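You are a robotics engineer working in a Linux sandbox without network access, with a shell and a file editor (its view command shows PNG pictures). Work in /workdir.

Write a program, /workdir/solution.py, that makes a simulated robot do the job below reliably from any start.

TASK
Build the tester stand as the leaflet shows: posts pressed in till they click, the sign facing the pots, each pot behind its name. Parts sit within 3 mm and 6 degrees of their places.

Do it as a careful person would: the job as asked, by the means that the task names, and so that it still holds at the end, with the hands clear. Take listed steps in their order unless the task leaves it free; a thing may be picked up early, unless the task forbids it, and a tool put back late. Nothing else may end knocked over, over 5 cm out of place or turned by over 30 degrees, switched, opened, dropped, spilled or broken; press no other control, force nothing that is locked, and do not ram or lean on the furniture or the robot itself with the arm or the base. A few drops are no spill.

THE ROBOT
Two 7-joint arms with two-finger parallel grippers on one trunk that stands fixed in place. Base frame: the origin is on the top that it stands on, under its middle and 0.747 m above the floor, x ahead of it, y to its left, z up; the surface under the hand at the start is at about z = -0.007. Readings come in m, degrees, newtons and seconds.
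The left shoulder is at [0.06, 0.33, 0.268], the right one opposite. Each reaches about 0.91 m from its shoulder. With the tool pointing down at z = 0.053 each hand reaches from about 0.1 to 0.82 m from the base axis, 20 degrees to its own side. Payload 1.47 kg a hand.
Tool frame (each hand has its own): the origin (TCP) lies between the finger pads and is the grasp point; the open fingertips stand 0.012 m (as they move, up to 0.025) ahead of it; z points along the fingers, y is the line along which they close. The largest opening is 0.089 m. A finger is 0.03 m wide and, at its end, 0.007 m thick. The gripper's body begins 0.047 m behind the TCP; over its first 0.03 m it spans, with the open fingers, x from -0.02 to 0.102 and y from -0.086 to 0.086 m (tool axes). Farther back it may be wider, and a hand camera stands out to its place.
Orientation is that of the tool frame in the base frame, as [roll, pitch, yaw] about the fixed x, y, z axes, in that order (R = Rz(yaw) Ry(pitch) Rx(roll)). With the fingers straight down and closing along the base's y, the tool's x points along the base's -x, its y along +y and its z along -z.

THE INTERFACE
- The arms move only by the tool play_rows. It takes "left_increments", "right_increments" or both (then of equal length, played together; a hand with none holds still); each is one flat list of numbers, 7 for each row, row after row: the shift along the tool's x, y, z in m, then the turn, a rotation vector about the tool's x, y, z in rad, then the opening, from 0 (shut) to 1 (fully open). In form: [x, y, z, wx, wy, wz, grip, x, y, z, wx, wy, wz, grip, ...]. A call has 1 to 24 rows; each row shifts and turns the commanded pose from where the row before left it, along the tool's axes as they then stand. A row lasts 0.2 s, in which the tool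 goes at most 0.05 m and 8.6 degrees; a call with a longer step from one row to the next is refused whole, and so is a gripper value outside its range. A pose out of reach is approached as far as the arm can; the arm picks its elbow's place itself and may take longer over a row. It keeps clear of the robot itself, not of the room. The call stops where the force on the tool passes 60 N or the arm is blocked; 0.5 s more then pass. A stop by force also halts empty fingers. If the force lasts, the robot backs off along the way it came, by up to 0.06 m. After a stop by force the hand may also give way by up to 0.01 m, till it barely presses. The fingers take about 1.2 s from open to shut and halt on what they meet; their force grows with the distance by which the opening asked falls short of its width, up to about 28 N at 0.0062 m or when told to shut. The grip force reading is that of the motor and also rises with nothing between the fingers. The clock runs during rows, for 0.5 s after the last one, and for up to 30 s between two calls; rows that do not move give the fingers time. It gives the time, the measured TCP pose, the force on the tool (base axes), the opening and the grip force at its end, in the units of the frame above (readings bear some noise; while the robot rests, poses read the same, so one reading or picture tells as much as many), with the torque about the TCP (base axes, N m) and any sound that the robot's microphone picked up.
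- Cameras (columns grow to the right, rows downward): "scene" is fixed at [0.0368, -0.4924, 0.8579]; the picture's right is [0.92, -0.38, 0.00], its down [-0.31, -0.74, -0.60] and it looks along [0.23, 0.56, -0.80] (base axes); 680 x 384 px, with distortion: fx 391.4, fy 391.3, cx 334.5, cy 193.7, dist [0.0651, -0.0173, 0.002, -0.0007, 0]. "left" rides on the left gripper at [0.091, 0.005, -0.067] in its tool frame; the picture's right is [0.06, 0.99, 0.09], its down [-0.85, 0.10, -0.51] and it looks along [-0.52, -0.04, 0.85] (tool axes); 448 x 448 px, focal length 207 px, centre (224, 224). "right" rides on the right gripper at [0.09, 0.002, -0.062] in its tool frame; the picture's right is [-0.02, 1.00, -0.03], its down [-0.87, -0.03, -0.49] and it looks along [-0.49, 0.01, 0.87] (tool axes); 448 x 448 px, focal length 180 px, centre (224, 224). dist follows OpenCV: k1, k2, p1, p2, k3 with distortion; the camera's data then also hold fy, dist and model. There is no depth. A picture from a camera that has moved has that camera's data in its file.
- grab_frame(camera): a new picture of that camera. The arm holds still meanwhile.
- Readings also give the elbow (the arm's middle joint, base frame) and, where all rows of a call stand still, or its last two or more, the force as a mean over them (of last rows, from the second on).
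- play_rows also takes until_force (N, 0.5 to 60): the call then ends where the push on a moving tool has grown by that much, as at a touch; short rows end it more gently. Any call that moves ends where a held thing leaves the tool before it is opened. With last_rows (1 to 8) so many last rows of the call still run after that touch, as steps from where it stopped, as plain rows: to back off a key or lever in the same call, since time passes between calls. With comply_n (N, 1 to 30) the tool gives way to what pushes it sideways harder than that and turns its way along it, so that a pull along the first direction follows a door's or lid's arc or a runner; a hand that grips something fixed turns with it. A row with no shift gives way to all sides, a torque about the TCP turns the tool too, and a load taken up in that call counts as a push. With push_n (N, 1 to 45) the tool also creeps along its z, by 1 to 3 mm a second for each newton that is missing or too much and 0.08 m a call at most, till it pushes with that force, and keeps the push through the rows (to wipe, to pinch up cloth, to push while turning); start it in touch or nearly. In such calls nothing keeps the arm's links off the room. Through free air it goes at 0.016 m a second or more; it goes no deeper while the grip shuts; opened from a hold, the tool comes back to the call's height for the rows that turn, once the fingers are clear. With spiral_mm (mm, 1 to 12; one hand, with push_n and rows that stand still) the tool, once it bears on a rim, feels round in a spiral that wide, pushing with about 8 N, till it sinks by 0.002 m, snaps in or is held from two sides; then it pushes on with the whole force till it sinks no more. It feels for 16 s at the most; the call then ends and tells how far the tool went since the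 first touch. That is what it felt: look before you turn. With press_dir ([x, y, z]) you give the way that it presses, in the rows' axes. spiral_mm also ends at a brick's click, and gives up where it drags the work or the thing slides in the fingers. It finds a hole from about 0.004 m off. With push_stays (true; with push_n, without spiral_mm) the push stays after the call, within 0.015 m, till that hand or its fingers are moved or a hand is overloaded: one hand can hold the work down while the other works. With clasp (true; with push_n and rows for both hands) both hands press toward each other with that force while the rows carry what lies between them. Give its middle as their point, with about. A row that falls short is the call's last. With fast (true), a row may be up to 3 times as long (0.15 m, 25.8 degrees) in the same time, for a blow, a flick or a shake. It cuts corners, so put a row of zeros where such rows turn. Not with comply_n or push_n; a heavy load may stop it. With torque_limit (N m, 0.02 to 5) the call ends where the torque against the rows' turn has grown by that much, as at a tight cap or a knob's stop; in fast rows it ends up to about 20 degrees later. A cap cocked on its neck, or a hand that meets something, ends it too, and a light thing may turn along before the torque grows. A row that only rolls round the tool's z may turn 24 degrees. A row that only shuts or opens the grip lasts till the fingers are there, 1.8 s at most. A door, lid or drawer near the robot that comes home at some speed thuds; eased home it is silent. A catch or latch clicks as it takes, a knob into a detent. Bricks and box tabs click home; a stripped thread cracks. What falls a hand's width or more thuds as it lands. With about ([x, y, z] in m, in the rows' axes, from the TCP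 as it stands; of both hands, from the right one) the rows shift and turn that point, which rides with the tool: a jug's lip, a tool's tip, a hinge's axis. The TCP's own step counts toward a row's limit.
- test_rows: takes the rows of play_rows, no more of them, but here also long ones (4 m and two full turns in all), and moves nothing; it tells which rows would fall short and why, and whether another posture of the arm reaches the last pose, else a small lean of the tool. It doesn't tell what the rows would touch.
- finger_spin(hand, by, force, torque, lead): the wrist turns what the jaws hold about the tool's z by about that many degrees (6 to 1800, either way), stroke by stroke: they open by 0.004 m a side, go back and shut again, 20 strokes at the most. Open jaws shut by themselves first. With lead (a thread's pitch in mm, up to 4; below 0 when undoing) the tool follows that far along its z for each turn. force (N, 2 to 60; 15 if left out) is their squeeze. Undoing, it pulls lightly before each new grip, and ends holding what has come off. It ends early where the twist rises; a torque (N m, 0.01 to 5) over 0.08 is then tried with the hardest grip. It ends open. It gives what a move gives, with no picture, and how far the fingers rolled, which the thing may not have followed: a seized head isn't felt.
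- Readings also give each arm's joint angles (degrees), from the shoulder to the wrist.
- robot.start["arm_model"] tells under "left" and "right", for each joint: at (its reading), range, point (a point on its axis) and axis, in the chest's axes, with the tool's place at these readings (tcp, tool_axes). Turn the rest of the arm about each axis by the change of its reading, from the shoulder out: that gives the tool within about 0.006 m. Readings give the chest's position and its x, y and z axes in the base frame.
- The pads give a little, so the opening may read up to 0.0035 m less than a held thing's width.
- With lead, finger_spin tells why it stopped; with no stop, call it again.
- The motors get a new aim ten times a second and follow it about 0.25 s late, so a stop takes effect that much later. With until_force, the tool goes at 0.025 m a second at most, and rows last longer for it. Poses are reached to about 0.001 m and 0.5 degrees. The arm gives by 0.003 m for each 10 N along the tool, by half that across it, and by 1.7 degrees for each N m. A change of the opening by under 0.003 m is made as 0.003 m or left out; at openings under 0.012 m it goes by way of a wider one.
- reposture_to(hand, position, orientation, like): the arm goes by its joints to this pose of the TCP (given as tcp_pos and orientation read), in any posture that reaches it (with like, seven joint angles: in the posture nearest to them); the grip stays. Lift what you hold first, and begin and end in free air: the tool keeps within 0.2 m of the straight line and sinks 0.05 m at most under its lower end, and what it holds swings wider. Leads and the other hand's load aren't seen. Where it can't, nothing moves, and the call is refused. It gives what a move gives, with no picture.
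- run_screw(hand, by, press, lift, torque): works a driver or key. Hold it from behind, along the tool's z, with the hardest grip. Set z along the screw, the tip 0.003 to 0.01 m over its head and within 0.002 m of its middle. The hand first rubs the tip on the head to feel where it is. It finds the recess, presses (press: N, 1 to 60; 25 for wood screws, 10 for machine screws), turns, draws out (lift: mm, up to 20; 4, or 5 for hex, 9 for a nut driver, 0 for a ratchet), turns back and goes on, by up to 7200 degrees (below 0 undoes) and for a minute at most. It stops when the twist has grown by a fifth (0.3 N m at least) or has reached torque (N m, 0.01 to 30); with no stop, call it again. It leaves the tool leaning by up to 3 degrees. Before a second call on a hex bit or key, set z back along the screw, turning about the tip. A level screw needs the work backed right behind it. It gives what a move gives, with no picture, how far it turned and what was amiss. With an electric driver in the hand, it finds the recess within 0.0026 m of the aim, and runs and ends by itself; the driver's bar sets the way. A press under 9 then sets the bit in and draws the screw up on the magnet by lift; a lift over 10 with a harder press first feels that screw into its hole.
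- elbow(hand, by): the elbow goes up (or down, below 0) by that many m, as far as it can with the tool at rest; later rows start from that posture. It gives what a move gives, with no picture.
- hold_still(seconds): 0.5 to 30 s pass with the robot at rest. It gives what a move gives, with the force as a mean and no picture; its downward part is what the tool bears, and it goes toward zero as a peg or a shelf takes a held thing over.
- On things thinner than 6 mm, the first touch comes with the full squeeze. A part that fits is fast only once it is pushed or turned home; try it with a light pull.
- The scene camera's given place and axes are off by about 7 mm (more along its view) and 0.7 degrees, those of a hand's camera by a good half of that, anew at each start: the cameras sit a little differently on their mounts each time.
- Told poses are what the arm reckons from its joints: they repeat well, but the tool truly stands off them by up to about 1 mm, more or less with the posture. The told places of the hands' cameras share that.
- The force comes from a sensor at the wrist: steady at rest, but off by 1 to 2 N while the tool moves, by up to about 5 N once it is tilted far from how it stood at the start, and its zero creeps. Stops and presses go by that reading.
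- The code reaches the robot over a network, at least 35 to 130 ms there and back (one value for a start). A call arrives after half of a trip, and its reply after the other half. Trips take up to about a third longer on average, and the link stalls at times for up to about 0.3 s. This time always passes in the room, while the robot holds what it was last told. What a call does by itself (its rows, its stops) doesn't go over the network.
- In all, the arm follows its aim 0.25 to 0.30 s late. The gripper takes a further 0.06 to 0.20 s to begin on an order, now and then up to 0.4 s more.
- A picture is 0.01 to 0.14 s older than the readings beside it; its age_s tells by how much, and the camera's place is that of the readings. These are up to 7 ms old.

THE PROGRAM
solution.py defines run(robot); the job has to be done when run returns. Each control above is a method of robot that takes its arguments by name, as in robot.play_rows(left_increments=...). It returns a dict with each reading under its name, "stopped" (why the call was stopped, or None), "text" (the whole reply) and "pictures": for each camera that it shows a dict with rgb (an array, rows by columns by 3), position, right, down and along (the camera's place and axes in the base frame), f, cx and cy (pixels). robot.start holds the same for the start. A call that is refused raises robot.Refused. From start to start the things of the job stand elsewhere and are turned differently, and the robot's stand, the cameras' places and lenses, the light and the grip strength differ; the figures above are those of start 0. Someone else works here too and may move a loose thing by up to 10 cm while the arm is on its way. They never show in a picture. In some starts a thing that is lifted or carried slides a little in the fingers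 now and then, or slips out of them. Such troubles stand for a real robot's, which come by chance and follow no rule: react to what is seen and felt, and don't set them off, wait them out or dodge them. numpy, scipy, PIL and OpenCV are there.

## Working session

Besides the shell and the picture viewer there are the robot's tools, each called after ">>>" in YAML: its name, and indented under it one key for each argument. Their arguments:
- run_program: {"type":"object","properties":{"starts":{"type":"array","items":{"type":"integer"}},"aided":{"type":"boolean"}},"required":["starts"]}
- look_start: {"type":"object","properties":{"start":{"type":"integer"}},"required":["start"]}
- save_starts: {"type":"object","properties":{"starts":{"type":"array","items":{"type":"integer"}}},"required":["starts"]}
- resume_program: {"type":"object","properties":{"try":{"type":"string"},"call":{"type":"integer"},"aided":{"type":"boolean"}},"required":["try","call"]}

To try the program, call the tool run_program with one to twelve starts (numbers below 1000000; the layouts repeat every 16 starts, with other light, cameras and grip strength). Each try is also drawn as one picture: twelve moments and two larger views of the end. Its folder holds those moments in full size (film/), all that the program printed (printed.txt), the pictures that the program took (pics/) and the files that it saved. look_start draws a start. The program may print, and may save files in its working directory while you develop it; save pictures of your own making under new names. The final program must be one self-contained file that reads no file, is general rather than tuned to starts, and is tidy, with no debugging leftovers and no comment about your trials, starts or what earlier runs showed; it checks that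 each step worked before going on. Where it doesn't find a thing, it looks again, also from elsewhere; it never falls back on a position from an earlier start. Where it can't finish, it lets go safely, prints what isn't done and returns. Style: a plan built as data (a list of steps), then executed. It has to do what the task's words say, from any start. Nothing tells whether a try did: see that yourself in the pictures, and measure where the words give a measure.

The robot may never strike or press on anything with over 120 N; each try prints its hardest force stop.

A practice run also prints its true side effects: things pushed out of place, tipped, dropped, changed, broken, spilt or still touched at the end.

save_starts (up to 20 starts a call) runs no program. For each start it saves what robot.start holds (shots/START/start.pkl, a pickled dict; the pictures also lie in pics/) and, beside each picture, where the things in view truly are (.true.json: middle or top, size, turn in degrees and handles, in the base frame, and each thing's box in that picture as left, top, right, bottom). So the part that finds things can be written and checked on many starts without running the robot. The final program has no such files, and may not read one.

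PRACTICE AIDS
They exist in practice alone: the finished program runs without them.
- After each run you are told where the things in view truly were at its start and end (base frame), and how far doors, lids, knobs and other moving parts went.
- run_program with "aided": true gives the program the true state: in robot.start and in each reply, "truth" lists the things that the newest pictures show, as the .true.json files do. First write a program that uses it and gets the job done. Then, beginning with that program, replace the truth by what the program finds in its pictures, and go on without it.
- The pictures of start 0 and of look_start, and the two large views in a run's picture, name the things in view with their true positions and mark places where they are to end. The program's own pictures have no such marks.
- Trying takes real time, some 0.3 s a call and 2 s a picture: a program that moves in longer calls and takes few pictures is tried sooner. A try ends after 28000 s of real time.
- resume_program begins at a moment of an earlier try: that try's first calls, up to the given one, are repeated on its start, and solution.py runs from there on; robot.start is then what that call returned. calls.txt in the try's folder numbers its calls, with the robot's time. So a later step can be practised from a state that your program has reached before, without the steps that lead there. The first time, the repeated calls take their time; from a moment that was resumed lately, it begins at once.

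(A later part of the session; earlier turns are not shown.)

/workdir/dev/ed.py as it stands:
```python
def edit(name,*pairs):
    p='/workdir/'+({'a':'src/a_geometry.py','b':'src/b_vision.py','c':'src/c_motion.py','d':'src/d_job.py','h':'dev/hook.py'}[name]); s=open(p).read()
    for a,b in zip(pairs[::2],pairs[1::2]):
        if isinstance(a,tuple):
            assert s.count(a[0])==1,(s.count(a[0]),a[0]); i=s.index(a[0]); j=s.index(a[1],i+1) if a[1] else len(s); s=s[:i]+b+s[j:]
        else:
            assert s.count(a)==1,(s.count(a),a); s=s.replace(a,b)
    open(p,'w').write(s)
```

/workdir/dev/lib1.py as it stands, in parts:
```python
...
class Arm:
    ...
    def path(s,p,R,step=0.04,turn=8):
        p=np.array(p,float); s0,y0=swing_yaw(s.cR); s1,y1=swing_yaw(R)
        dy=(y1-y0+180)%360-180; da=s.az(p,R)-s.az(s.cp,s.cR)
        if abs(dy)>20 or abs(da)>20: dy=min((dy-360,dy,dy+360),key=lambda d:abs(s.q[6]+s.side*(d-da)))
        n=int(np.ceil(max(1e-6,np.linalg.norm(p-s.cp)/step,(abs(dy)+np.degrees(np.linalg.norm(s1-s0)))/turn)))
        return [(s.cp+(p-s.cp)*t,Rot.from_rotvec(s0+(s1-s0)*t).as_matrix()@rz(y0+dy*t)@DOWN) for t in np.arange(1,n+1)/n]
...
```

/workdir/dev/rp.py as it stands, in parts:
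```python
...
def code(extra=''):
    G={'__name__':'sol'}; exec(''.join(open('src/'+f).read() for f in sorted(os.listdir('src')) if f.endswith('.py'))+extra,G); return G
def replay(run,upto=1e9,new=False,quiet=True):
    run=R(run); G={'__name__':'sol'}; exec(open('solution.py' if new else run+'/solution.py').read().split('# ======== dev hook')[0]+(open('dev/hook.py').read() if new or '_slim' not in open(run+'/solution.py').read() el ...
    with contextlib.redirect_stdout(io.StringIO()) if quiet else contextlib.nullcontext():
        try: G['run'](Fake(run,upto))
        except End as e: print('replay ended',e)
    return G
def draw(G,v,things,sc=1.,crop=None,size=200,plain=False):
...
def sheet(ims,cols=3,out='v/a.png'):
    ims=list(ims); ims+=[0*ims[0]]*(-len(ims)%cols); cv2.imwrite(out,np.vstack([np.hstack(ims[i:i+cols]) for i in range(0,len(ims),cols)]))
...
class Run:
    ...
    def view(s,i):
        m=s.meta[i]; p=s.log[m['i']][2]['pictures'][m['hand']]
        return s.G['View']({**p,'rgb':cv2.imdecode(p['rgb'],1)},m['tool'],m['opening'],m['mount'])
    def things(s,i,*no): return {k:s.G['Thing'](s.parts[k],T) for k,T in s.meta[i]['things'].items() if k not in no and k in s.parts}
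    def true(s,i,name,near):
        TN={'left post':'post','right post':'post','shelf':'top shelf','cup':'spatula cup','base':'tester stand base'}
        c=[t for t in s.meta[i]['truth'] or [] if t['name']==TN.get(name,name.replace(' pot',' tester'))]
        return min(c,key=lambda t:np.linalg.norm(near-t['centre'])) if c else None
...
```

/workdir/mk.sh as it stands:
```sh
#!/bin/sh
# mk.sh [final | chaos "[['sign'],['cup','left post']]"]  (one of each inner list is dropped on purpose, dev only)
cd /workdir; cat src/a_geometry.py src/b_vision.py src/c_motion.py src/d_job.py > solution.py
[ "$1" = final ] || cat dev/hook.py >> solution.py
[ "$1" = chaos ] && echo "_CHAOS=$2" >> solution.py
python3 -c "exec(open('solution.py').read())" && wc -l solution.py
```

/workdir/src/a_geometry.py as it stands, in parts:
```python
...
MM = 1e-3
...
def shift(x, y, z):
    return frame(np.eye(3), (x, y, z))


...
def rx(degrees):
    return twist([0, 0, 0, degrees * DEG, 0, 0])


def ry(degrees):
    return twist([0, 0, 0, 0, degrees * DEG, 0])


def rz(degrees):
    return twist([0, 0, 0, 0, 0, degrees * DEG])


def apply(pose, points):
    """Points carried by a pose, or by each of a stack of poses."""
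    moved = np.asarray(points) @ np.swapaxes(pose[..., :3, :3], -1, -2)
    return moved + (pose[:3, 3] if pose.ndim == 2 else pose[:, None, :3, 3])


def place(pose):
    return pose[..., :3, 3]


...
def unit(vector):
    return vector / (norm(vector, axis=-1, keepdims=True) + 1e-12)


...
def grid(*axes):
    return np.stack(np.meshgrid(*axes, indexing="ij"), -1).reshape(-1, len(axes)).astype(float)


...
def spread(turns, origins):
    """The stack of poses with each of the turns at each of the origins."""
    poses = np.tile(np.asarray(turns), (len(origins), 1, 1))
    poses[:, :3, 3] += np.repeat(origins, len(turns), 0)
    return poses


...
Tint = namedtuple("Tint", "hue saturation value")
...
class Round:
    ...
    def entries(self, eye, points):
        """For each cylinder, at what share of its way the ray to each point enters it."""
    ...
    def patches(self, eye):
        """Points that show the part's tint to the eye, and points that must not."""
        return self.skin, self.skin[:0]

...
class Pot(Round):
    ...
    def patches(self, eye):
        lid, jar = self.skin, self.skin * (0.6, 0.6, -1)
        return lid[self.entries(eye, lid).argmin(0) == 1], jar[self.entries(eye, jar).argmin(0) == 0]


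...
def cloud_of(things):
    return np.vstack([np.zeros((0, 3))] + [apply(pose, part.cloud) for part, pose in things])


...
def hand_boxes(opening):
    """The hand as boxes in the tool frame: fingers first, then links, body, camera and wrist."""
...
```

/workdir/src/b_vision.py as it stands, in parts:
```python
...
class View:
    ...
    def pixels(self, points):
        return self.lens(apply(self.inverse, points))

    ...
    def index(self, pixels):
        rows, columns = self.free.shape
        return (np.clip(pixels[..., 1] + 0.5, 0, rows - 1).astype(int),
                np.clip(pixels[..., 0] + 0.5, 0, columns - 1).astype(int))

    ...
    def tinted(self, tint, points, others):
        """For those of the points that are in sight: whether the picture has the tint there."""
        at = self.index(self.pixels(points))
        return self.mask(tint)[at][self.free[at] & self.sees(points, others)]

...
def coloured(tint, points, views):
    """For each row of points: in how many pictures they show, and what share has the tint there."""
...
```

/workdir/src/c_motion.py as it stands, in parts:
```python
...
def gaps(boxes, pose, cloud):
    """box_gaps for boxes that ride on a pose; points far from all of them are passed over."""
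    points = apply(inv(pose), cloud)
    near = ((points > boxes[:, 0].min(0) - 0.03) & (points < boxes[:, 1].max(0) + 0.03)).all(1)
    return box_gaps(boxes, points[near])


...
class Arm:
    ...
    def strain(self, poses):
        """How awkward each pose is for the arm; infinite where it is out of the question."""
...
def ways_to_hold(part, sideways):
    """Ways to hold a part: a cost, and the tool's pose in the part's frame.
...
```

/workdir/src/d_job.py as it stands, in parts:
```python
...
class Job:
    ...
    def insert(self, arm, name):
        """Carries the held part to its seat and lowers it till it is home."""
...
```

View /workdir/v/a.png

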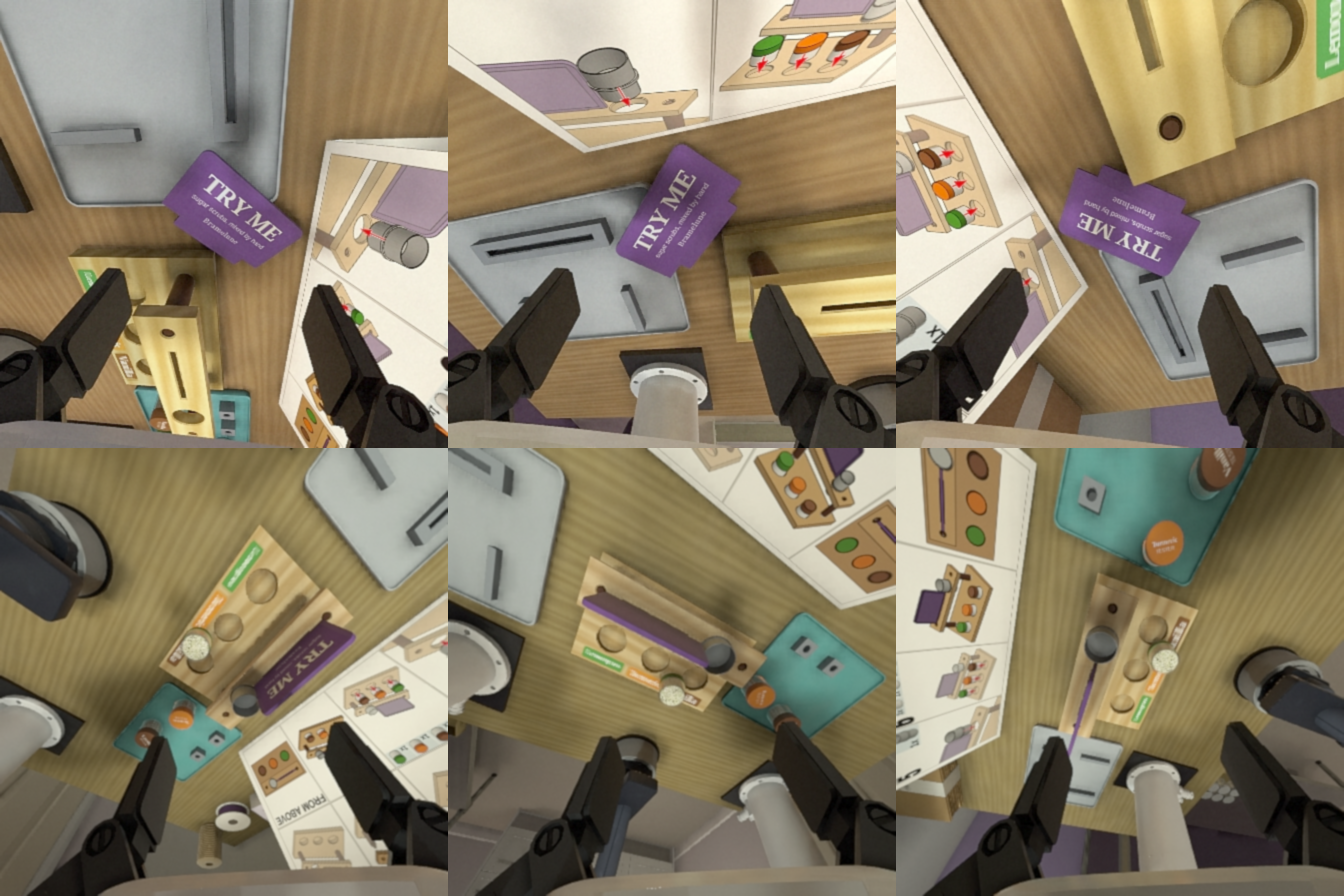

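```bash
cd /workdir && export OPENBLAS_NUM_THREADS=1 && cat > dev/w4.py <<'E'
import sys,re,itertools; sys.path.insert(0,'dev')
from rp import *
G=replay('018_3'); globals().update({k:v for k,v in G.items() if not k.startswith('__') and k not in('run',)})
j=_S['job']; part,pose=j.things['sign']; print(type(part),part.width,pose.round(3).tolist(),j.table)
arm=j.arms['left']
for cost,hold in ways_to_hold(part,False):
    tool=pose@hold; boxes=hand_boxes(part.width+.006)
    print(np.round(place(hold)*1e3),'tilty %.2f'%tool[2,1],'strain %.1f'%arm.strain(tool),{k:(round(gaps(boxes,tool,cloud_of([t]))[:6].min()*1e3),round(gaps(boxes,tool,cloud_of([t]))[6:].min()*1e3)) for k,t in j.things.items() if k!='sign' and gaps(boxes,tool,cloud_of([t])).min()<.005})
E
python3 dev/w4.py; cat dev/u9.py
```

```text
<class 'sol.FlatSign'> 0.08194770898446334 [[0.742, 0.67, 0.001, 0.359], [-0.663, 0.735, -0.14, 0.262], [-0.094, 0.103, 0.99, 0.003], [0.0, 0.0, 0.0, 1.0]] -0.008449998986130585
[26.  0. 12.] tilty 0.10 strain inf {'base': (-2, 23), 'left post': (22, -8), 'shelf': (25, -21)}
[26. -0. 12.] tilty -0.10 strain 0.8 {'base': (-2, 23), 'leaflet': (24, 1), 'left post': (22, -8), 'shelf': (25, -21)}
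[26.  0. 14.] tilty 0.10 strain inf {'base': (-2, 23), 'left post': (24, -3), 'shelf': (22, -16)}
[26.  0. 14.] tilty -0.10 strain 1.9 {'base': (-2, 24), 'left post': (21, -11), 'shelf': (25, -20)}
[26.  0. 14.] tilty 0.10 strain inf {'base': (-2, 24), 'left post': (21, -11), 'shelf': (25, -20)}
[26. -0. 14.] tilty -0.10 strain 0.5 {'base': (-2, 23), 'leaflet': (24, -6), 'left post': (24, -3), 'shelf': (22, -16)}
[-26.   0.  12.] tilty 0.10 strain inf {'left post': (29, 0), 'shelf': (28, -12)}
[-26.  -0.  12.] tilty -0.10 strain 1.0 {'left post': (29, 0), 'shelf': (28, -12)}
[-26.   0.  14.] tilty 0.10 strain inf {'left post': (27, -6), 'shelf': (28, -16)}
[-26.   0.  14.] tilty -0.10 strain inf {'shelf': (27, -8)}
[-26.   0.  14.] tilty 0.10 strain inf {'shelf': (27, -8)}
[-26.  -0.  14.] tilty -0.10 strain 0.5 {'left post': (27, -6), 'shelf': (28, -16)}
# search for every Round part / sign in the look_around triples that follow a drop; compare with truth
import sys,time; sys.path.insert(0,'dev')
from rp import *
G=code(); globals().update({k:v for k,v in G.items() if k not in('__name__','run')})
for d in sum([runs(a) for a in sys.argv[1:]],[]):
    r=Run(G,d); M=r.meta; i=20; done={}
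    while i+2<len(M):
        if not all(m['load'] is None and m['opening']>.088 and m['hand']==M[i]['hand'] and m['tool'][2,2]<-.99 for m in M[i:i+3]): i+=1; continue
        mid=np.mean([apply(m['tool'],(0,0,0)) for m in M[i:i+3]],0); n=M[i]['name']; t=r.true(i+1,n,mid); i+=3
        if not t or 'post' in n and min(t['tilt'],180-t['tilt'])<20 or t['tilt']<20 or norm((mid-t['centre'])[:2])>.17: continue
        key=(n,*np.round(t['centre'],2)); done[key]=done.get(key,0)+1
        if done[key]>2: continue
        vs=[r.view(k) for k in range(i-3,i)]; o=[x for k,x in r.things(i-3,n).items() if k in HOLDERS or (r.true(i-2,k,place(x.pose)) and norm(r.true(i-2,k,place(x.pose))['centre']-place(x.pose))<.01)]
        t0=time.time(); F=search(r.parts[n],vs,mid[:2]+grid(*[span(-.2,.2,.003)]*2),r.table,o)
        print(d[5:].replace('start',''),i-3,n[:8],'tilt',t['tilt'],'d %.2f'%norm((mid-t['centre'])[:2]),'%.0fs'%(time.time()-t0),' | '.join('%.2f e%.0f t%.0f'%(f.score,norm(place(f.pose)-t['centre'])/MM,angle(f.pose[:3,2],UP)) for f in F[:4]))
```

```bash
cd /workdir && export OPENBLAS_NUM_THREADS=1 && python3 - <<'E'
import sys; sys.path.insert(0,'dev')
from ed import edit
edit('a','''        lid, jar = self.skin, self.skin * (0.6, 0.6, -1)
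        return lid[self.entries(eye, lid).argmin(0) == 1], jar''','''        lid, jar = self.skin, self.skin * (0.6, 0.6, -1)
        return lid[(self.entries(eye, lid).argmin(0) == 1) & (unit(eye)[2] > -0.75)], jar''')
edit('b','''        origins = origins[(shown > 1.2) & (share > 0.15)]
''','''        least = 0 if isinstance(part, Pot) and turns[0][2, 2] < -0.5 else 0.65
        origins = origins[(shown > 1.2) & (share >= least / 4)]
''','''        least = 0.15 if turns[0][2, 2] < -0.5 else 0.65
''','',"views)[1] > least]","views)[1] >= least]")
E
python3 dev/u9.py 017 018
```

```text
017_14 92 lemongra tilt 63 d 0.04 2s 0.68 e1 t65 | 0.60 e65 t167
017_14 95 lemongra tilt 63 d 0.12 2s 0.74 e83 t180
017_14 155 turmeric tilt 89 d 0.05 4s 0.72 e1 t90 | 0.62 e154 t15
017_14 158 turmeric tilt 89 d 0.08 1s 0.93 e78 t0
017_14 175 vanilla  tilt 89 d 0.00 2s 0.75 e1 t90 | 0.64 e78 t90
017_14 178 vanilla  tilt 89 d 0.01 3s 0.83 e1 t90 | 0.61 e79 t92
017_8 60 sign tilt 102 d 0.05 2s 0.67 e3 t90 | 0.53 e41 t85
017_8 63 sign tilt 102 d 0.00 2s 0.81 e0 t102
017_8 69 sign tilt 90 d 0.05 3s 0.89 e2 t90 | 0.60 e13 t90
017_8 72 sign tilt 90 d 0.00 2s 0.88 e0 t90 | 0.55 e14 t90
017_8 78 sign tilt 99 d 0.13 3s 0.82 e1 t99 | 0.56 e14 t101
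017_8 81 sign tilt 99 d 0.00 3s 0.86 e1 t99 | 0.48 e14 t98
018_2 83 lemongra tilt 37 d 0.04 3s 0.68 e8 t0 | 0.74 e79 t180
018_2 86 lemongra tilt 37 d 0.01 3s 0.55 e8 t0
018_3 31 right po tilt 90 d 0.01 2s 0.77 e1 t90
018_3 59 sign tilt 84 d 0.05 3s 0.86 e1 t85 | 0.57 e14 t83 | 0.56 e12 t95
018_3 62 sign tilt 84 d 0.00 3s 0.87 e1 t84 | 0.51 e15 t83
018_9 63 sign tilt 90 d 0.10 2s 0.79 e1 t90
018_9 66 sign tilt 90 d 0.05 2s 0.57 e6 t94
018_9 101 lemongra tilt 180 d 0.06 2s 0.68 e7 t176 | 0.57 e118 t170
018_9 104 lemongra tilt 180 d 0.12 2s 0.55 e1 t180
```

```bash
cd /workdir && export OPENBLAS_NUM_THREADS=1 && python3 - <<'E'
import sys; sys.path.insert(0,'dev')
from rp import *
G=code(); ims=[]
r=Run(G,'018_9'); c=np.array([0.2,0.029,0.03]); T=G['shift'](*c)@G['rx'](180)
for i in (101,102,103,104,105,106):
    v=r.view(i); ims.append(draw(G,v,[G['Thing'](r.parts['lemongrass pot'],T)],3.5,c,110,plain=True)); 
    print(i,G['agreement'](r.parts['lemongrass pot'],T,v),np.round(G['shade'](c+G['grid']((-.008,0,.008),(-.008,0,.008),[.018]),[v]),2).tolist())
r=Run(G,'017_14')
for i,n in ((92,'lemongrass pot'),(93,'lemongrass pot'),(155,'turmeric pot'),(157,'turmeric pot'),(175,'vanilla pot'),(177,'vanilla pot')):
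    t=r.true(i,n,np.zeros(3)) or t; ims.append(draw(G,r.view(i),[],3,t['centre'],110,plain=True))
sheet(ims,6)
E
```

```text
101 (0.5455214977264404, np.float64(1.0)) [56.51, 0.23, 0.73]
102 (0.4225717782974243, np.float64(1.0)) [56.76, 0.22, 0.71]
103 (0.19545887410640717, np.float64(1.0)) [57.21, 0.22, 0.75]
104 (0.6304230690002441, np.float64(1.0)) [51.14, 0.25, 0.48]
105 (0.4612479891095843, np.float64(1.0)) [51.2, 0.24, 0.43]
106 (0.5294373631477356, np.float64(1.0)) [52.18, 0.25, 0.39]
```

View /workdir/v/a.png

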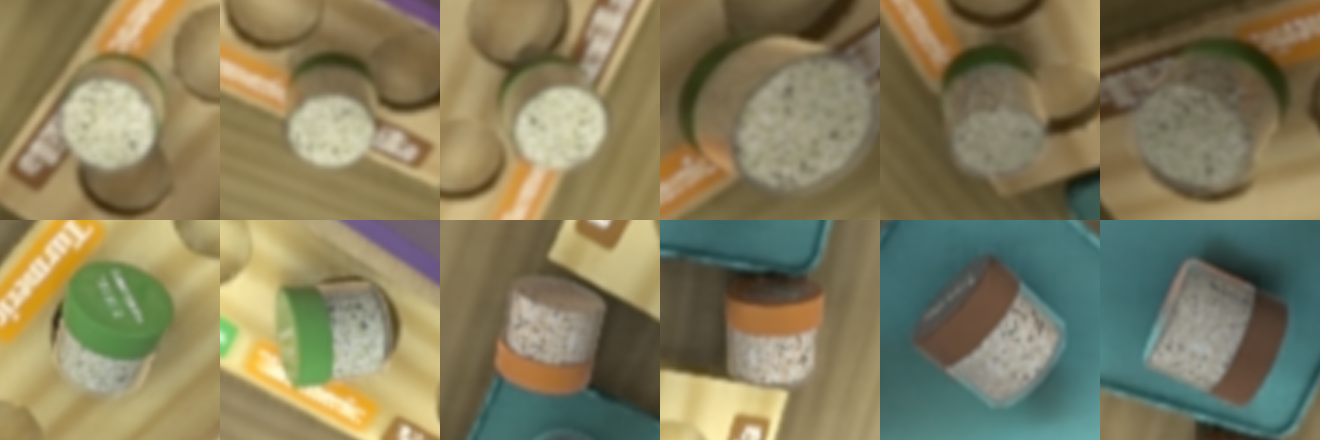

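```bash
cd /workdir && export OPENBLAS_NUM_THREADS=1 && python3 - <<'E'
import sys; sys.path.insert(0,'dev')
from ed import edit
edit('a',('        lid, jar = self.skin, self.skin * (0.6, 0.6, -1)\n','\n\nclass Board'),
'''        """The lid and the jar, except where they are seen at such a slant that they mirror what is around."""
        lid, jar, rise = self.skin, self.skin * (0.6, 0.6, -1), unit(eye)[2]
        return [(self.tint, lid[(self.entries(eye, lid).argmin(0) == 1) & (rise > -0.75)]),
                (PALE, jar[(self.entries(eye, jar).argmin(0) == 0) & (rise < 0.4)])]
''',
'''        """Points that show the part's tint to the eye, and points that must not."""
        return self.skin, self.skin[:0]
''','''        """The tints that the part shows to the eye, each with points that have it."""
        return [(self.tint, self.skin)]
''','''    def patches(self, eye):
        return self.skin, self.skin[:0]
''','''    def patches(self, eye):
        return [(self.tint, self.skin)]
''','GREY = Tint((0, 360), (0, 0.33), (0.05, 0.85))\n','GREY = Tint((0, 360), (0, 0.33), (0.05, 0.85))\nPALE = Tint((0, 360), (0, 0.36), (0.2, 1))\n')
edit('b',('    if by_colour:\n        tinted, bare','    return float(score), share'),
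'''    for tint, points in part.patches(apply(inv(pose), view.eye)) if by_colour else ():
        right = view.tinted(tint, apply(pose, points), others)
        score *= min(1, (right.sum() + 0.5) / (len(right) + 0.5) / 0.7)
''',
('        turns = [shift(*apply(turn, part.skin.mean(0))','        if len(poses):\n            yield'),
'''        tint, skin = next(patch for patch in part.patches(turns[0][2, :3]) if len(patch[1]))
        turns = [shift(*apply(turn, skin.mean(0)) * (-1, -1, 0)) @ turn for turn in turns]
        origins = np.vstack([np.c_[spots, np.full(len(spots), table + height + k * MM)] for k in (3, 10, 18)])
        around = apply(turns[0], skin) if len(turns) == 1 else grid((-4, 0, 4), (-4, 0, 4), [0]) * MM
        shown, share = coloured(tint, origins[:, None] + around, views)
        origins = origins[(shown > 1.2) & (share > 0.15)]
        contrast = np.sort([view.contrast[view.index(view.pixels(origins))] for view in views], axis=0)[:2].sum(0)
        poses = spread(turns, origins[np.argsort(-contrast)[:200000 // len(turns)]])
        poses = np.vstack([some[coloured(tint, apply(some, skin), views)[1] > 0.65]
                           for some in np.array_split(poses, 20)])
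''')
E
python3 dev/u9.py 017 018 | grep -v sign
```

```text
017_14 92 lemongra tilt 63 d 0.04 2s 0.68 e1 t65
017_14 95 lemongra tilt 63 d 0.12 2s 
017_14 155 turmeric tilt 89 d 0.05 4s 0.72 e1 t90 | 0.62 e154 t15
017_14 158 turmeric tilt 89 d 0.08 1s 0.93 e78 t0
017_14 175 vanilla  tilt 89 d 0.00 3s 0.75 e1 t90 | 0.64 e78 t90
017_14 178 vanilla  tilt 89 d 0.01 3s 0.83 e1 t90 | 0.61 e79 t92
018_2 83 lemongra tilt 37 d 0.04 3s 0.68 e8 t0
018_2 86 lemongra tilt 37 d 0.01 3s 0.55 e8 t0
018_3 31 right po tilt 90 d 0.01 2s 0.77 e1 t90
018_9 101 lemongra tilt 180 d 0.06 2s 0.68 e7 t176
018_9 104 lemongra tilt 180 d 0.12 2s 0.55 e1 t180
```

```bash
cd /workdir && export OPENBLAS_NUM_THREADS=1 && python3 - <<'E'
import sys; sys.path.insert(0,'dev')
from ed import edit
edit('b','''        return ways if part.reversible else ways + [([rx(180)], part.half)]
''','''        leaning = [rz(a) @ ry(35) for a in range(0, 360, 20)]
        return ways if part.reversible else ways + [(leaning, part.half), ([rx(180)], part.half)]
''')
E
python3 dev/u9.py 017 018 | grep -v sign; ./mk.sh
```

```text
017_14 92 lemongra tilt 63 d 0.04 3s 0.68 e1 t65
017_14 95 lemongra tilt 63 d 0.12 3s 0.59 e4 t65
017_14 155 turmeric tilt 89 d 0.05 5s 0.72 e1 t90 | 0.62 e154 t15
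017_14 158 turmeric tilt 89 d 0.08 1s 0.93 e78 t0
017_14 175 vanilla  tilt 89 d 0.00 3s 0.75 e1 t90 | 0.64 e78 t90
017_14 178 vanilla  tilt 89 d 0.01 3s 0.83 e1 t90 | 0.61 e79 t92
018_2 83 lemongra tilt 37 d 0.04 3s 0.86 e1 t36
018_2 86 lemongra tilt 37 d 0.01 3s 0.84 e1 t37
018_3 31 right po tilt 90 d 0.01 2s 0.77 e1 t90
018_9 101 lemongra tilt 180 d 0.06 2s 0.68 e7 t176
018_9 104 lemongra tilt 180 d 0.12 2s 0.55 e1 t180
1935 solution.py
```

>>> run_program:
  starts: [48,49,50,51,52,41,42,43,44,46,47,55]
  aided: true

```text
start 48: the program ran to its end; ended at 601 s after 437 calls; force stops 0; side effects: none; picture: runs/019_start48/film.png
truly, at the start (base frame, m): top shelf middle [0.23, 0.391, 0.014], turned -102.0 degrees; sign middle [0.315, 0.327, 0.036], turned 95.0 degrees; spatula cup middle [0.274, -0.172, 0.019], turned 69.0 degrees; lemongrass tester middle [0.366, -0.281, 0.016], turned 27.0 degrees; turmeric tester middle [0.285, -0.299, 0.016], turned -152.0 degrees; vanilla tester middle [0.255, -0.235, 0.016], turned 177.0 degrees; post middle [0.36, -0.171, 0.036], turned -82.0 degrees; post middle [0.344, -0.223, 0.031], turned 10.0 degrees; tester stand leaflet middle [0.531, 0.034, 0.127], turned -81.0 degrees; tester stand base middle [0.248, 0.017, 0.001], turned -83.0 degrees; tester pot tray middle [0.313, -0.239, 0.003], turned -82.0 degrees; card pack middle [0.655, -0.231, 0.008], turned -90.0 degrees; ribbon reel middle [0.665, -0.345, 0.008], turned -74.0 degrees; tester board tray middle [0.259, 0.322, 0.002], turned -85.0 degrees; twine spool middle [0.659, -0.453, 0.039], turned -118.0 degrees; face cloth middle [0.619, -0.192, 0.653], its own corners [[0.516, -0.222, 0.637], [0.622, -0.26, 0.637], [0.738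, -0.171, 0.686], [0.573, -0.091, 0.638]], 35% lying open
truly, at the end (base frame, m): top shelf middle [0.291, 0.021, 0.063], turned -83.0 degrees; sign middle [0.287, 0.049, 0.094], turned -83.0 degrees; spatula cup middle [0.297, -0.028, 0.069], turned -44.0 degrees; lemongrass tester middle [0.213, 0.083, 0.017], turned -144.0 degrees; vanilla tester middle [0.231, -0.057, 0.017], turned -10.0 degrees; post middle [0.28, 0.11, 0.033], turned -48.0 degrees; post middle [0.301, -0.068, 0.033], turned 37.0 degrees
                                                                                                                                                                                                                                                                                                                                                                                                                                                                                                                                                                                                                                                                                                                                                                                                                                                                                                                                                                                                                                                                                                                                                                                                                                                                                                                                                                                                                                                                                                                                                                                                                                                                                                                                                                                                                                                                                                                                                 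                                                                                                                                                                                                                                                                                                                                                                                                                                                                                                                                                                                                                                                 .

start 49: the program ran to its end; ended at 733 s after 509 calls; force stops 0; side effects: card pack was pushed out of place; ribbon reel was pushed out of place; picture: runs/019_start49/film.png
truly, at the start (base frame, m): top shelf middle [0.145, 0.48, 0.013], turned -169.0 degrees; sign middle [0.307, 0.431, 0.037], turned 97.0 degrees; spatula cup middle [0.362, -0.192, 0.019], turned 146.0 degrees; lemongrass tester middle [0.3, -0.188, 0.016], turned 59.0 degrees; turmeric tester middle [0.279, -0.058, 0.016], turned -64.0 degrees; vanilla tester middle [0.282, -0.133, 0.016], turned -33.0 degrees; post middle [0.343, -0.053, 0.007], turned -117.0 degrees; post middle [0.378, -0.115, 0.037], turned -84.0 degrees; tester pot tray middle [0.318, -0.121, 0.002], turned -84.0 degrees; tester stand leaflet middle [0.506, 0.186, 0.126], turned -85.0 degrees; mailer bundle middle [0.577, 0.576, 0.013], turned 99.0 degrees; tester stand base middle [0.26, 0.137, 0.0], turned -83.0 degrees; tester board tray middle [0.247, 0.425, 0.001], turned -83.0 degrees; card pack middle [0.664, -0.138, 0.007], turned -97.0 degrees; ribbon reel middle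 [0.625, -0.245, 0.005], turned -95.0 degrees
truly, at the end (base frame, m): top shelf middle [0.306, 0.142, 0.066], turned -83.0 degrees; sign middle [0.303, 0.172, 0.099], turned -84.0 degrees; spatula cup middle [0.313, 0.09, 0.072], turned 40.0 degrees; lemongrass tester middle [0.226, 0.209, 0.017], turned -137.0 degrees; turmeric tester middle [0.235, 0.135, 0.017], turned 102.0 degrees; vanilla tester middle [0.243, 0.058, 0.017], turned 119.0 degrees; post middle [0.317, 0.048, 0.034], turned 100.0 degrees; post middle [0.295, 0.237, 0.034], turned -58.0 degrees; tester board tray middle [0.245, 0.424, 0.001], turned -84.0 degrees
                                                                                                                                                                                                                                                                                                                                                                                                                                                                                                                                                                                                                                                                                                                                                                                                                                                                                                                                                                                                                                                                                                                                                                                                                                                                                                                                                                                                                                                                                                                                                                                                                                                                                                                                                                                                                     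                                                                                                                                                                                                                                                                                                                                                                                                                                                                                                                                                                                                                                                                                                                                                                             .

start 50: the program ran to its end; ended at 674 s after 504 calls; force stops 0; side effects: none; picture: runs/019_start50/film.png
truly, at the start (base frame, m): top shelf middle [0.152, 0.509, 0.016], turned 14.0 degrees; sign middle [0.319, 0.501, 0.046], turned 98.0 degrees; spatula cup middle [0.268, -0.049, 0.027], turned 118.0 degrees; lemongrass tester middle [0.254, -0.201, 0.024], turned 159.0 degrees; turmeric tester middle [0.251, -0.12, 0.024], turned 72.0 degrees; vanilla tester middle [0.369, -0.195, 0.024], turned 58.0 degrees; post middle [0.367, -0.044, 0.046], turned -88.0 degrees; post middle [0.369, -0.112, 0.046], turned -85.0 degrees; tester stand leaflet middle [0.52, 0.179, 0.138], turned -84.0 degrees; mailer bundle middle [0.555, 0.586, 0.021], turned -73.0 degrees; card pack middle [0.666, -0.11, 0.014], turned -94.0 degrees; tester board tray middle [0.257, 0.492, 0.008], turned -82.0 degrees; ribbon reel middle [0.584, -0.242, 0.013], turned -55.0 degrees; tester pot tray middle [0.307, -0.115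, 0.009], turned -88.0 degrees; twine spool middle [0.679, -0.283, 0.044], turned -80.0 degrees; tester stand base middle [0.254, 0.149, 0.007], turned -84.0 degrees
truly, at the end (base frame, m): top shelf middle [0.302, 0.155, 0.076], turned -84.0 degrees; sign middle [0.299, 0.187, 0.11], turned -84.0 degrees; spatula cup middle [0.308, 0.102, 0.082], turned 71.0 degrees; lemongrass tester middle [0.22, 0.225, 0.025], turned -32.0 degrees; turmeric tester middle [0.226, 0.147, 0.025], turned -148.0 degrees; vanilla tester middle [0.236, 0.069, 0.025], turned -128.0 degrees; post middle [0.312, 0.055, 0.043], turned -78.0 degrees; post middle [0.292, 0.253, 0.043], turned -52.0 degrees; tester board tray middle [0.256, 0.492, 0.008], turned -82.0 degrees
                                                                                                                                                                                                                                                                                                                                                                                                                                                                                                                                                                                                                                                                                                                                                                                                                                                                                                                                                                                                                                                                                                                                                                                                                                                                                                                                                                                                                                                                                                                                                                                                                                                                                             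                                                                                                                                                                                                                                                                                                                                                                                                                                                                                                                                                                                                                                                                                                                                                                                                                                                                                                     .

start 51: the program ran to its end; ended at 679 s after 494 calls; force stops 0; side effects: none; picture: runs/019_start51/film.png
truly, at the start (base frame, m): top shelf middle [0.184, 0.444, 0.01], turned 178.0 degrees; sign middle [0.357, 0.415, 0.04], turned 92.0 degrees; spatula cup middle [0.345, -0.281, 0.021], turned 53.0 degrees; lemongrass tester middle [0.244, -0.178, 0.018], turned 13.0 degrees; turmeric tester middle [0.235, -0.276, 0.018], turned -30.0 degrees; vanilla tester middle [0.248, -0.104, 0.018], turned -105.0 degrees; post middle [0.354, -0.12, 0.04], turned -88.0 degrees; post middle [0.326, -0.201, 0.009], turned -158.0 degrees; tester stand leaflet middle [0.542, 0.119, 0.13], turned -89.0 degrees; tester stand base middle [0.262, 0.087, 0.001], turned -88.0 degrees; tester pot tray middle [0.294, -0.191, 0.003], turned -88.0 degrees; ribbon reel middle [0.585, -0.302, 0.006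], turned -82.0 degrees; card pack middle [0.625, -0.172, 0.007], turned -83.0 degrees; tester board tray middle [0.294, 0.413, 0.002], turned -88.0 degrees; twine spool middle [0.68, -0.404, 0.037], turned -123.0 degrees; mailer bundle middle [0.614, 0.5, 0.074], turned -86.0 degrees
truly, at the end (base frame, m): top shelf middle [0.311, 0.091, 0.07], turned -88.0 degrees; sign middle [0.31, 0.123, 0.104], turned -88.0 degrees; spatula cup middle [0.314, 0.036, 0.077], turned -37.0 degrees; lemongrass tester middle [0.232, 0.167, 0.019], turned 143.0 degrees; turmeric tester middle [0.236, 0.087, 0.019], turned 118.0 degrees; vanilla tester middle [0.237, 0.009, 0.019], turned 53.0 degrees; post middle [0.307, 0.19, 0.037], turned -65.0 degrees; post middle [0.314, -0.009, 0.037], turned 76.0 degrees; tester board tray middle [0.294, 0.413, 0.002], turned -88.0 degrees
                                                                                                                                                                                                                                                                                                                                                                                                                                                                                                                                                                                                                                                                                                                                                                                                                                                                                                                                                                                                                                                                                                                                                                                                                                                                                                                                                                                                                                                                                                                                                                        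                                                                                                                                                                                                                                                                                                                                                                                                                                                                                                                                                                                                                                                                                                                                                                                                                                                                                                                                                                                                                          .

start 52: the program ran to its end; ended at 739 s after 478 calls; force stops 0; side effects: none; picture: runs/019_start52/film.png
truly, at the start (base frame, m): top shelf middle [0.184, 0.501, 0.013], turned -163.0 degrees; sign middle [0.336, 0.459, 0.041], turned 90.0 degrees; spatula cup middle [0.31, -0.2, 0.021], turned 38.0 degrees; lemongrass tester middle [0.226, -0.128, 0.018], turned -162.0 degrees; turmeric tester middle [0.223, -0.069, 0.018], turned -102.0 degrees; post middle [0.33, -0.066, 0.041], turned -93.0 degrees; post middle [0.326, -0.135, 0.041], turned -93.0 degrees; tester stand leaflet middle [0.523, 0.158, 0.12], turned -89.0 degrees; card pack middle [0.588, -0.146, 0.009], turned -63.0 degrees; tester pot tray middle [0.262, -0.132, 0.003], turned -93.0 degrees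; ribbon reel middle [0.56, -0.277, 0.006], turned -120.0 degrees; tester stand base middle [0.242, 0.142, 0.001], turned -91.0 degrees; tester board tray middle [0.272, 0.46, 0.002], turned -90.0 degrees; mailer bundle middle [0.589, 0.541, 0.012], turned -109.0 degrees; twine spool middle [0.647, -0.374, 0.035], turned -54.0 degrees
truly, at the end (base frame, m): top shelf middle [0.292, 0.14, 0.071], turned -91.0 degrees; sign middle [0.293, 0.172, 0.106], turned -91.0 degrees; lemongrass tester middle [0.214, 0.226, 0.027], turned -7.0 degrees; vanilla tester middle [0.208, -0.22, 0.018], turned 159.0 degrees; post middle [0.293, 0.242, 0.038], turned -59.0 degrees; tester board tray middle [0.272, 0.46, 0.002], turned -90.0 degrees
                                                                                                                                                                                                                                                                                                                                                                                                                                                                                                                                                                                                                                                                                                                                                                                                                                                                                                                                                                                                                                                                                                                                                                                                                                                                                                                                                                                                                                                                                                                                                                                                                                                                                                                 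                                                                                                                                                                                                                                                                                                                                                                                                                                                                                                                                                                                                                                                                                                                                                                                                                                                                                 .

start 41: the program ran to its end; ended at 633 s after 456 calls; force stops 0; side effects: none; picture: runs/019_start41/film.png
truly, at the start (base frame, m): top shelf middle [0.216, 0.446, 0.016], turned -86.0 degrees; sign middle [0.317, 0.388, 0.038], turned 94.0 degrees; spatula cup middle [0.275, -0.242, 0.02], turned 105.0 degrees; lemongrass tester middle [0.355, -0.252, 0.018], turned 87.0 degrees; turmeric tester middle [0.267, -0.096, 0.018], turned -147.0 degrees; vanilla tester middle [0.247, -0.179, 0.018], turned -25.0 degrees; post middle [0.357, -0.139, 0.033], turned 112.0 degrees; post middle [0.362, -0.173, 0.038], turned -67.0 degrees; tester stand leaflet middle [0.528, 0.108, 0.134], turned -89.0 degrees; tester pot tray middle [0.304, -0.174, 0.004], turned -90.0 degrees; tester board tray middle [0.26, 0.384, 0.003], turned -86.0 degrees; mailer bundle middle [0.585, 0.499, 0.017], turned -84.0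 degrees; tester stand base middle [0.247, 0.076, 0.002], turned -86.0 degrees; card pack middle [0.631, -0.186, 0.011], turned -96.0 degrees; ribbon reel middle [0.592, -0.304, 0.007], turned -34.0 degrees
truly, at the end (base frame, m): top shelf middle [0.292, 0.078, 0.065], turned -86.0 degrees; sign middle [0.29, 0.106, 0.097], turned -86.0 degrees; spatula cup middle [0.295, 0.027, 0.072], turned -6.0 degrees; lemongrass tester middle [0.218, 0.147, 0.019], turned -107.0 degrees; turmeric tester middle [0.223, 0.074, 0.019], turned 73.0 degrees; vanilla tester middle [0.226, 0.001, 0.019], turned 120.0 degrees; post middle [0.297, -0.013, 0.035], turned 136.0 degrees; post middle [0.286, 0.17, 0.035], turned -97.0 degrees; tester board tray middle [0.259, 0.384, 0.003], turned -86.0 degrees
                                                                                                                                                                                                                                                                                                                                                                                                                                                                                                                                                                                                                                                                                                                                                                                                                                                                                                                                                                                                                                                                                                                                                                                                                                                                                                                                                                                                                                                                                                                                                                                                                                                     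                                                                                                                                                                                                                                                                                                                                                                                                                                                                                                                                                                                                                                                                                                                                                                                                                                                                                                                                             .

start 42: the program ran to its end; ended at 784 s after 570 calls; force stops 0; side effects: none; picture: runs/019_start42/film.png
truly, at the start (base frame, m): top shelf middle [0.157, 0.533, 0.014], turned -34.0 degrees; sign middle [0.29, 0.491, 0.039], turned 95.0 degrees; spatula cup middle [0.238, -0.008, 0.02], turned -18.0 degrees; lemongrass tester middle [0.253, -0.156, 0.017], turned 104.0 degrees; turmeric tester middle [0.233, -0.088, 0.017], turned -58.0 degrees; vanilla tester middle [0.368, -0.112, 0.017], turned -105.0 degrees; post middle [0.349, -0.018, 0.008], turned 105.0 degrees; post middle [0.352, -0.058, 0.039], turned -80.0 degrees; tester stand leaflet middle [0.514, 0.25, 0.131], turned -85.0 degrees; tester board tray middle [0.227, 0.485, 0.001], turned -85.0 degrees; card pack middle [0.629, -0.049, 0.007], turned -77.0 degrees; tester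 pot tray middle [0.29, -0.069, 0.002], turned -80.0 degrees; tester stand base middle [0.234, 0.197, 0.0], turned -85.0 degrees; ribbon reel middle [0.593, -0.181, 0.004], turned -31.0 degrees; mailer bundle middle [0.56, 0.629, 0.013], turned -83.0 degrees; face cloth middle [0.599, -0.022, 0.651], its own corners [[0.495, -0.049, 0.635], [0.601, -0.09, 0.635], [0.718, -0.004, 0.684], [0.556, 0.08, 0.636]], 35% lying open
truly, at the end (base frame, m): top shelf middle [0.282, 0.202, 0.069], turned -85.0 degrees; sign middle [0.278, 0.234, 0.104], turned -85.0 degrees; spatula cup middle [0.287, 0.148, 0.076], turned -144.0 degrees; lemongrass tester middle [0.199, 0.274, 0.018], turned 67.0 degrees; turmeric tester middle [0.206, 0.194, 0.018], turned 72.0 degrees; vanilla tester middle [0.212, 0.116, 0.018], turned 35.0 degrees; post middle [0.291, 0.102, 0.036], turned -44.0 degrees; post middle [0.273, 0.302, 0.036], turned -73.0 degrees; tester board tray middle [0.227, 0.485, 0.001], turned -85.0 degrees
                                                                                                                                                                                                                                                                                                                                                                                                                                                                                                                                                                                                                                                                                                                                                                                                                                                                                                                                                                                                                                                                                                                                                                                                                                                                                                                                                                                                                        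                                                                                                                                                                                                                                                                                                                                                                                                                                                                                                                                                                                                                                                                                                                                                                                                                                                                                                                                                                                                                                                                                                                                                                          .

start 43: the program ran to its end; ended at 166 s after 121 calls; force stops 2, the hardest at 96 N; side effects: none; picture: runs/019_start43/film.png
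truly, at the start (base frame, m): top shelf middle [0.211, 0.341, 0.021], turned 110.0 degrees; sign middle [0.31, 0.289, 0.044], turned 95.0 degrees; spatula cup middle [0.197, -0.229, 0.026], turned -2.0 degrees; turmeric tester middle [0.196, -0.308, 0.023], turned -57.0 degrees; vanilla tester middle [0.333, -0.367, 0.023], turned -168.0 degrees; post middle [0.317, -0.23, 0.044], turned -87.0 degrees; post middle [0.32, -0.296, 0.044], turned 133.0 degrees; tester stand leaflet middle [0.498, -0.01, 0.142], turned -92.0 degrees; ribbon reel middle [0.522, -0.408, 0.012], turned -106.0 degrees; twine spool middle [0.639, -0.505, 0.043], turned -65.0 degrees; tester stand base middle [0.224, -0.025, 0.007], turned -89.0 degrees; card pack middle [0.604, -0.313, 0.015], turned -96.0 degrees; tester pot tray middle [0.26, -0.298, 0.008], turned -87.0 degrees; tester board tray middle [0.25, 0.284, 0.007], turned -85.0 degrees
truly, at the end (base frame, m): top shelf middle [0.211, 0.341, 0.021], turned 110.0 degrees; sign middle [0.31, 0.289, 0.044], turned 95.0 degrees; spatula cup middle [0.196, -0.229, 0.026], turned -2.0 degrees; lemongrass tester middle [0.223, -0.381, 0.023], turned 2.0 degrees; turmeric tester middle [0.196, -0.308, 0.023], turned -57.0 degrees; vanilla tester middle [0.333, -0.367, 0.023], turned -168.0 degrees; post middle [0.268, 0.072, 0.043], turned -55.0 degrees; post middle [0.32, -0.296, 0.044], turned 133.0 degrees; tester stand base middle [0.224, -0.025, 0.007], turned -89.0 degrees; tester stand leaflet middle [0.498, -0.01, 0.142], turned -92.0 degrees; tester board tray middle [0.25, 0.284, 0.007], turned -85.0 degrees; mailer bundle middle [0.571, 0.394, 0.07], turned -97.0 degrees; tester pot tray middle [0.26, -0.298, 0.008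], turned -87.0 degrees
                                                                                                                                                                                                                                                                                                                                                                                                                                                                                                                                                                                                                                                                                                                                                                                                                                                                                                                                                                                                                                                                                                                                                                                                                                                                                                                                                                                                                                                                                                                                                                                                                                                                                                                                                                                                                                                                                                                                                                                                                                                                                                                                                                                                                                                                                                                                                                                                                                                                        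                                                                                                                          .

start 44: the program ran to its end; ended at 582 s after 440 calls; force stops 0; side effects: none; picture: runs/019_start44/film.png
truly, at the start (base frame, m): top shelf middle [0.268, 0.36, 0.013], turned 103.0 degrees; sign middle [0.391, 0.283, 0.034], turned 86.0 degrees; spatula cup middle [0.253, -0.175, 0.017], turned 135.0 degrees; lemongrass tester middle [0.264, -0.257, 0.015], turned -104.0 degrees; turmeric tester middle [0.256, -0.315, 0.015], turned 49.0 degrees; vanilla tester middle [0.319, -0.334, 0.015], turned 145.0 degrees; post middle [0.334, -0.219, 0.029], turned -56.0 degrees; post middle [0.377, -0.246, 0.01], turned 134.0 degrees; tester stand leaflet middle [0.538, -0.013, 0.125], turned -93.0 degrees; tester stand base middle [0.284, -0.008, 0.0], turned -93.0 degrees; tester pot tray middle [0.295, -0.256, 0.001], turned -98.0 degrees; ribbon reel middle [0.59, -0.441, 0.005], turned -56.0 degrees; card pack middle [0.645, -0.339, 0.008], turned -130.0 degrees; tester board tray middle [0.335, 0.286, 0.0], turned -94.0 degrees; twine spool middle [0.66, -0.522, 0.031], turned -75.0 degrees; mailer bundle middle [0.671, 0.371, 0.013], turned -91.0 degrees
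truly, at the end (base frame, m): top shelf middle [0.327, -0.01, 0.06], turned -93.0 degrees; sign middle [0.329, 0.018, 0.091], turned -93.0 degrees; spatula cup middle [0.325, -0.058, 0.066], turned 33.0 degrees; lemongrass tester middle [0.264, 0.064, 0.016], turned 24.0 degrees; turmeric tester middle [0.26, -0.006, 0.016], turned -150.0 degrees; vanilla tester middle [0.257, -0.077, 0.016], turned -44.0 degrees; post middle [0.332, 0.078, 0.031], turned -21.0 degrees; post middle [0.322, -0.098, 0.031], turned 145.0 degrees
                                                                                                                                                                                                                                                                                                                                                                                                                                                                                                                                                                                                                                                                                                                                                                                                                                                                                                                                                                                                                                                                                                                                                                                                                                                                                                                                                                                                                                                                                                                                                                                                                                                                                                                                                                                                                                                                                                                                       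                                                                                                                                                                                                                                                                                                                                                                                                                                                                                                                                                                                                                                                           .

start 46: the program ran to its end; ended at 590 s after 444 calls; force stops 0; side effects: none; picture: runs/019_start46/film.png
truly, at the start (base frame, m): top shelf middle [0.217, 0.299, 0.015], turned -86.0 degrees; sign middle [0.322, 0.306, 0.037], turned 94.0 degrees; spatula cup middle [0.381, -0.325, 0.019], turned -123.0 degrees; lemongrass tester middle [0.25, -0.332, 0.017], turned -161.0 degrees; turmeric tester middle [0.252, -0.26, 0.017], turned 133.0 degrees; vanilla tester middle [0.26, -0.204, 0.017], turned -50.0 degrees; post middle [0.362, -0.189, 0.037], turned -84.0 degrees; post middle [0.369, -0.251, 0.037], turned -84.0 degrees; tester stand leaflet middle [0.517, 0.019, 0.116], turned -90.0 degrees; tester pot tray middle [0.312, -0.257, 0.003], turned -84.0 degrees; ribbon reel middle [0.61, -0.376, 0.007], turned -101.0 degrees; card pack middle [0.626, -0.238, 0.01], turned -54.0 degrees; tester stand base middle [0.266, 0.014, 0.001], turned -86.0 degrees; twine spool middle [0.701, -0.462, 0.033], turned -73.0 degrees
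truly, at the end (base frame, m): top shelf middle [0.31, 0.018, 0.064], turned -86.0 degrees; sign middle [0.308, 0.047, 0.095], turned -86.0 degrees; spatula cup middle [0.314, -0.032, 0.07], turned 147.0 degrees; turmeric tester middle [0.241, 0.012, 0.018], turned -94.0 degrees; vanilla tester middle [0.246, -0.059, 0.018], turned 108.0 degrees; post middle [0.303, 0.108, 0.034], turned -59.0 degrees; post middle [0.316, -0.073, 0.034], turned -86.0 degrees
                                                                                                                                                                                                                                                                                                                                                                                                                                                                                                                                                                                                                                                                                                                                                                                                                                                                                                                                                                                                                                                                                                                                                                                                                                                                                                                                                                                                                                                                                                                                                                                                                                                                                                                                                                                                                                                                                                                                                                                                             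                                                                                                                                                                                                                                                                                                                                                                                                                                                                                                                                                                                     .

start 47: the program ran to its end; ended at 614 s after 445 calls; force stops 0; side effects: none; picture: runs/019_start47/film.png
truly, at the start (base frame, m): top shelf middle [0.198, 0.251, 0.015], turned -88.0 degrees; sign middle [0.337, 0.241, 0.038], turned 86.0 degrees; spatula cup middle [0.268, -0.378, 0.019], turned 92.0 degrees; lemongrass tester middle [0.23, -0.314, 0.017], turned 53.0 degrees; turmeric tester middle [0.218, -0.244, 0.017], turned 174.0 degrees; vanilla tester middle [0.341, -0.351, 0.017], turned 64.0 degrees; post middle [0.342, -0.229, 0.039], turned 111.0 degrees; post middle [0.348, -0.298, 0.039], turned -85.0 degrees; tester stand leaflet middle [0.511, -0.035, 0.126], turned -86.0 degrees; tester pot tray middle [0.284, -0.303, 0.001], turned -85.0 degrees; tester stand base middle [0.242, -0.034, 0.0], turned -88.0 degrees; ribbon reel middle [0.566, -0.425, 0.005], turned -68.0 degrees; twine spool middle [0.626, -0.532, 0.036], turned -92.0 degrees; card pack middle [0.629, -0.314, 0.007], turned -95.0 degrees; tester board tray middle [0.251, 0.253, 0.0], turned -88.0 degrees
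truly, at the end (base frame, m): top shelf middle [0.291, -0.032, 0.069], turned -88.0 degrees; sign middle [0.289, 0.0, 0.104], turned -88.0 degrees; spatula cup middle [0.293, -0.088, 0.076], turned 24.0 degrees; lemongrass tester middle [0.212, 0.044, 0.018], turned -152.0 degrees; turmeric tester middle [0.215, -0.035, 0.018], turned -38.0 degrees; vanilla tester middle [0.218, -0.115, 0.018], turned -98.0 degrees; post middle [0.287, 0.068, 0.036], turned 113.0 degrees; post middle [0.294, -0.134, 0.036], turned -102.0 degrees
                                                                                                                                                                                                                                                                                                                                                                                                                                                                                                                                                                                                                                                                                                                                                                                                                                                                                                                                                                                                                                                                                                                                                                                                                                                                                                                                                                                                                                                                                                                                                                                                                                                                                                                                                                                                                                                                                                                                    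                                                                                                                                                                                                                                                                                                                                                                                                                                                                                                                                                                                                                                                              .

start 55: the program ran to its end; ended at 646 s after 480 calls; force stops 0; side effects: none; picture: runs/019_start55/film.png
truly, at the start (base frame, m): top shelf middle [0.241, 0.44, 0.014], turned -150.0 degrees; sign middle [0.39, 0.368, 0.035], turned 84.0 degrees; spatula cup middle [0.268, -0.113, 0.019], turned 22.0 degrees; lemongrass tester middle [0.257, -0.171, 0.017], turned -97.0 degrees; turmeric tester middle [0.252, -0.255, 0.017], turned -150.0 degrees; vanilla tester middle [0.333, -0.238, 0.017], turned -121.0 degrees; post middle [0.334, -0.107, 0.032], turned -120.0 degrees; post middle [0.381, -0.17, 0.01], turned -177.0 degrees; tester stand leaflet middle [0.552, 0.045, 0.124], turned -91.0 degrees; tester pot tray middle [0.296, -0.18, 0.003], turned -94.0 degrees; tester stand base middle [0.273, 0.086, 0.002], turned -94.0 degrees; tester board tray middle [0.319, 0.38, 0.002], turned -96.0 degrees; card pack middle [0.619, -0.249, 0.01], turned -109.0 degrees; ribbon reel middle [0.56, -0.343, 0.008], turned -123.0 degrees; mailer bundle middle [0.632, 0.439, 0.015], turned -78.0 degrees
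truly, at the end (base frame, m): top shelf middle [0.317, 0.083, 0.064], turned -94.0 degrees; sign middle [0.319, 0.112, 0.095], turned -94.0 degrees; spatula cup middle [0.313, 0.035, 0.07], turned 174.0 degrees; lemongrass tester middle [0.253, 0.16, 0.018], turned 42.0 degrees; turmeric tester middle [0.248, 0.087, 0.018], turned 4.0 degrees; vanilla tester middle [0.243, 0.016, 0.018], turned 25.0 degrees; post middle [0.323, 0.174, 0.034], turned -97.0 degrees; post middle [0.31, -0.008, 0.034], turned 121.0 degrees
                                                                                                                                                                                                                                                                                                                                                                                                                                                                                                                                                                                                                                                                                                                                                                                                                                                                                                                                                                                                                                                                                                                                                                                                                                                                                                                                                                                                                                                                                                                                                                                                                                                                                                                                                                                                                                                                                                                                              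                                                                                                                                                                                                                                                                                                                                                                                                                                                                                                                                                                                                                                                    .
```

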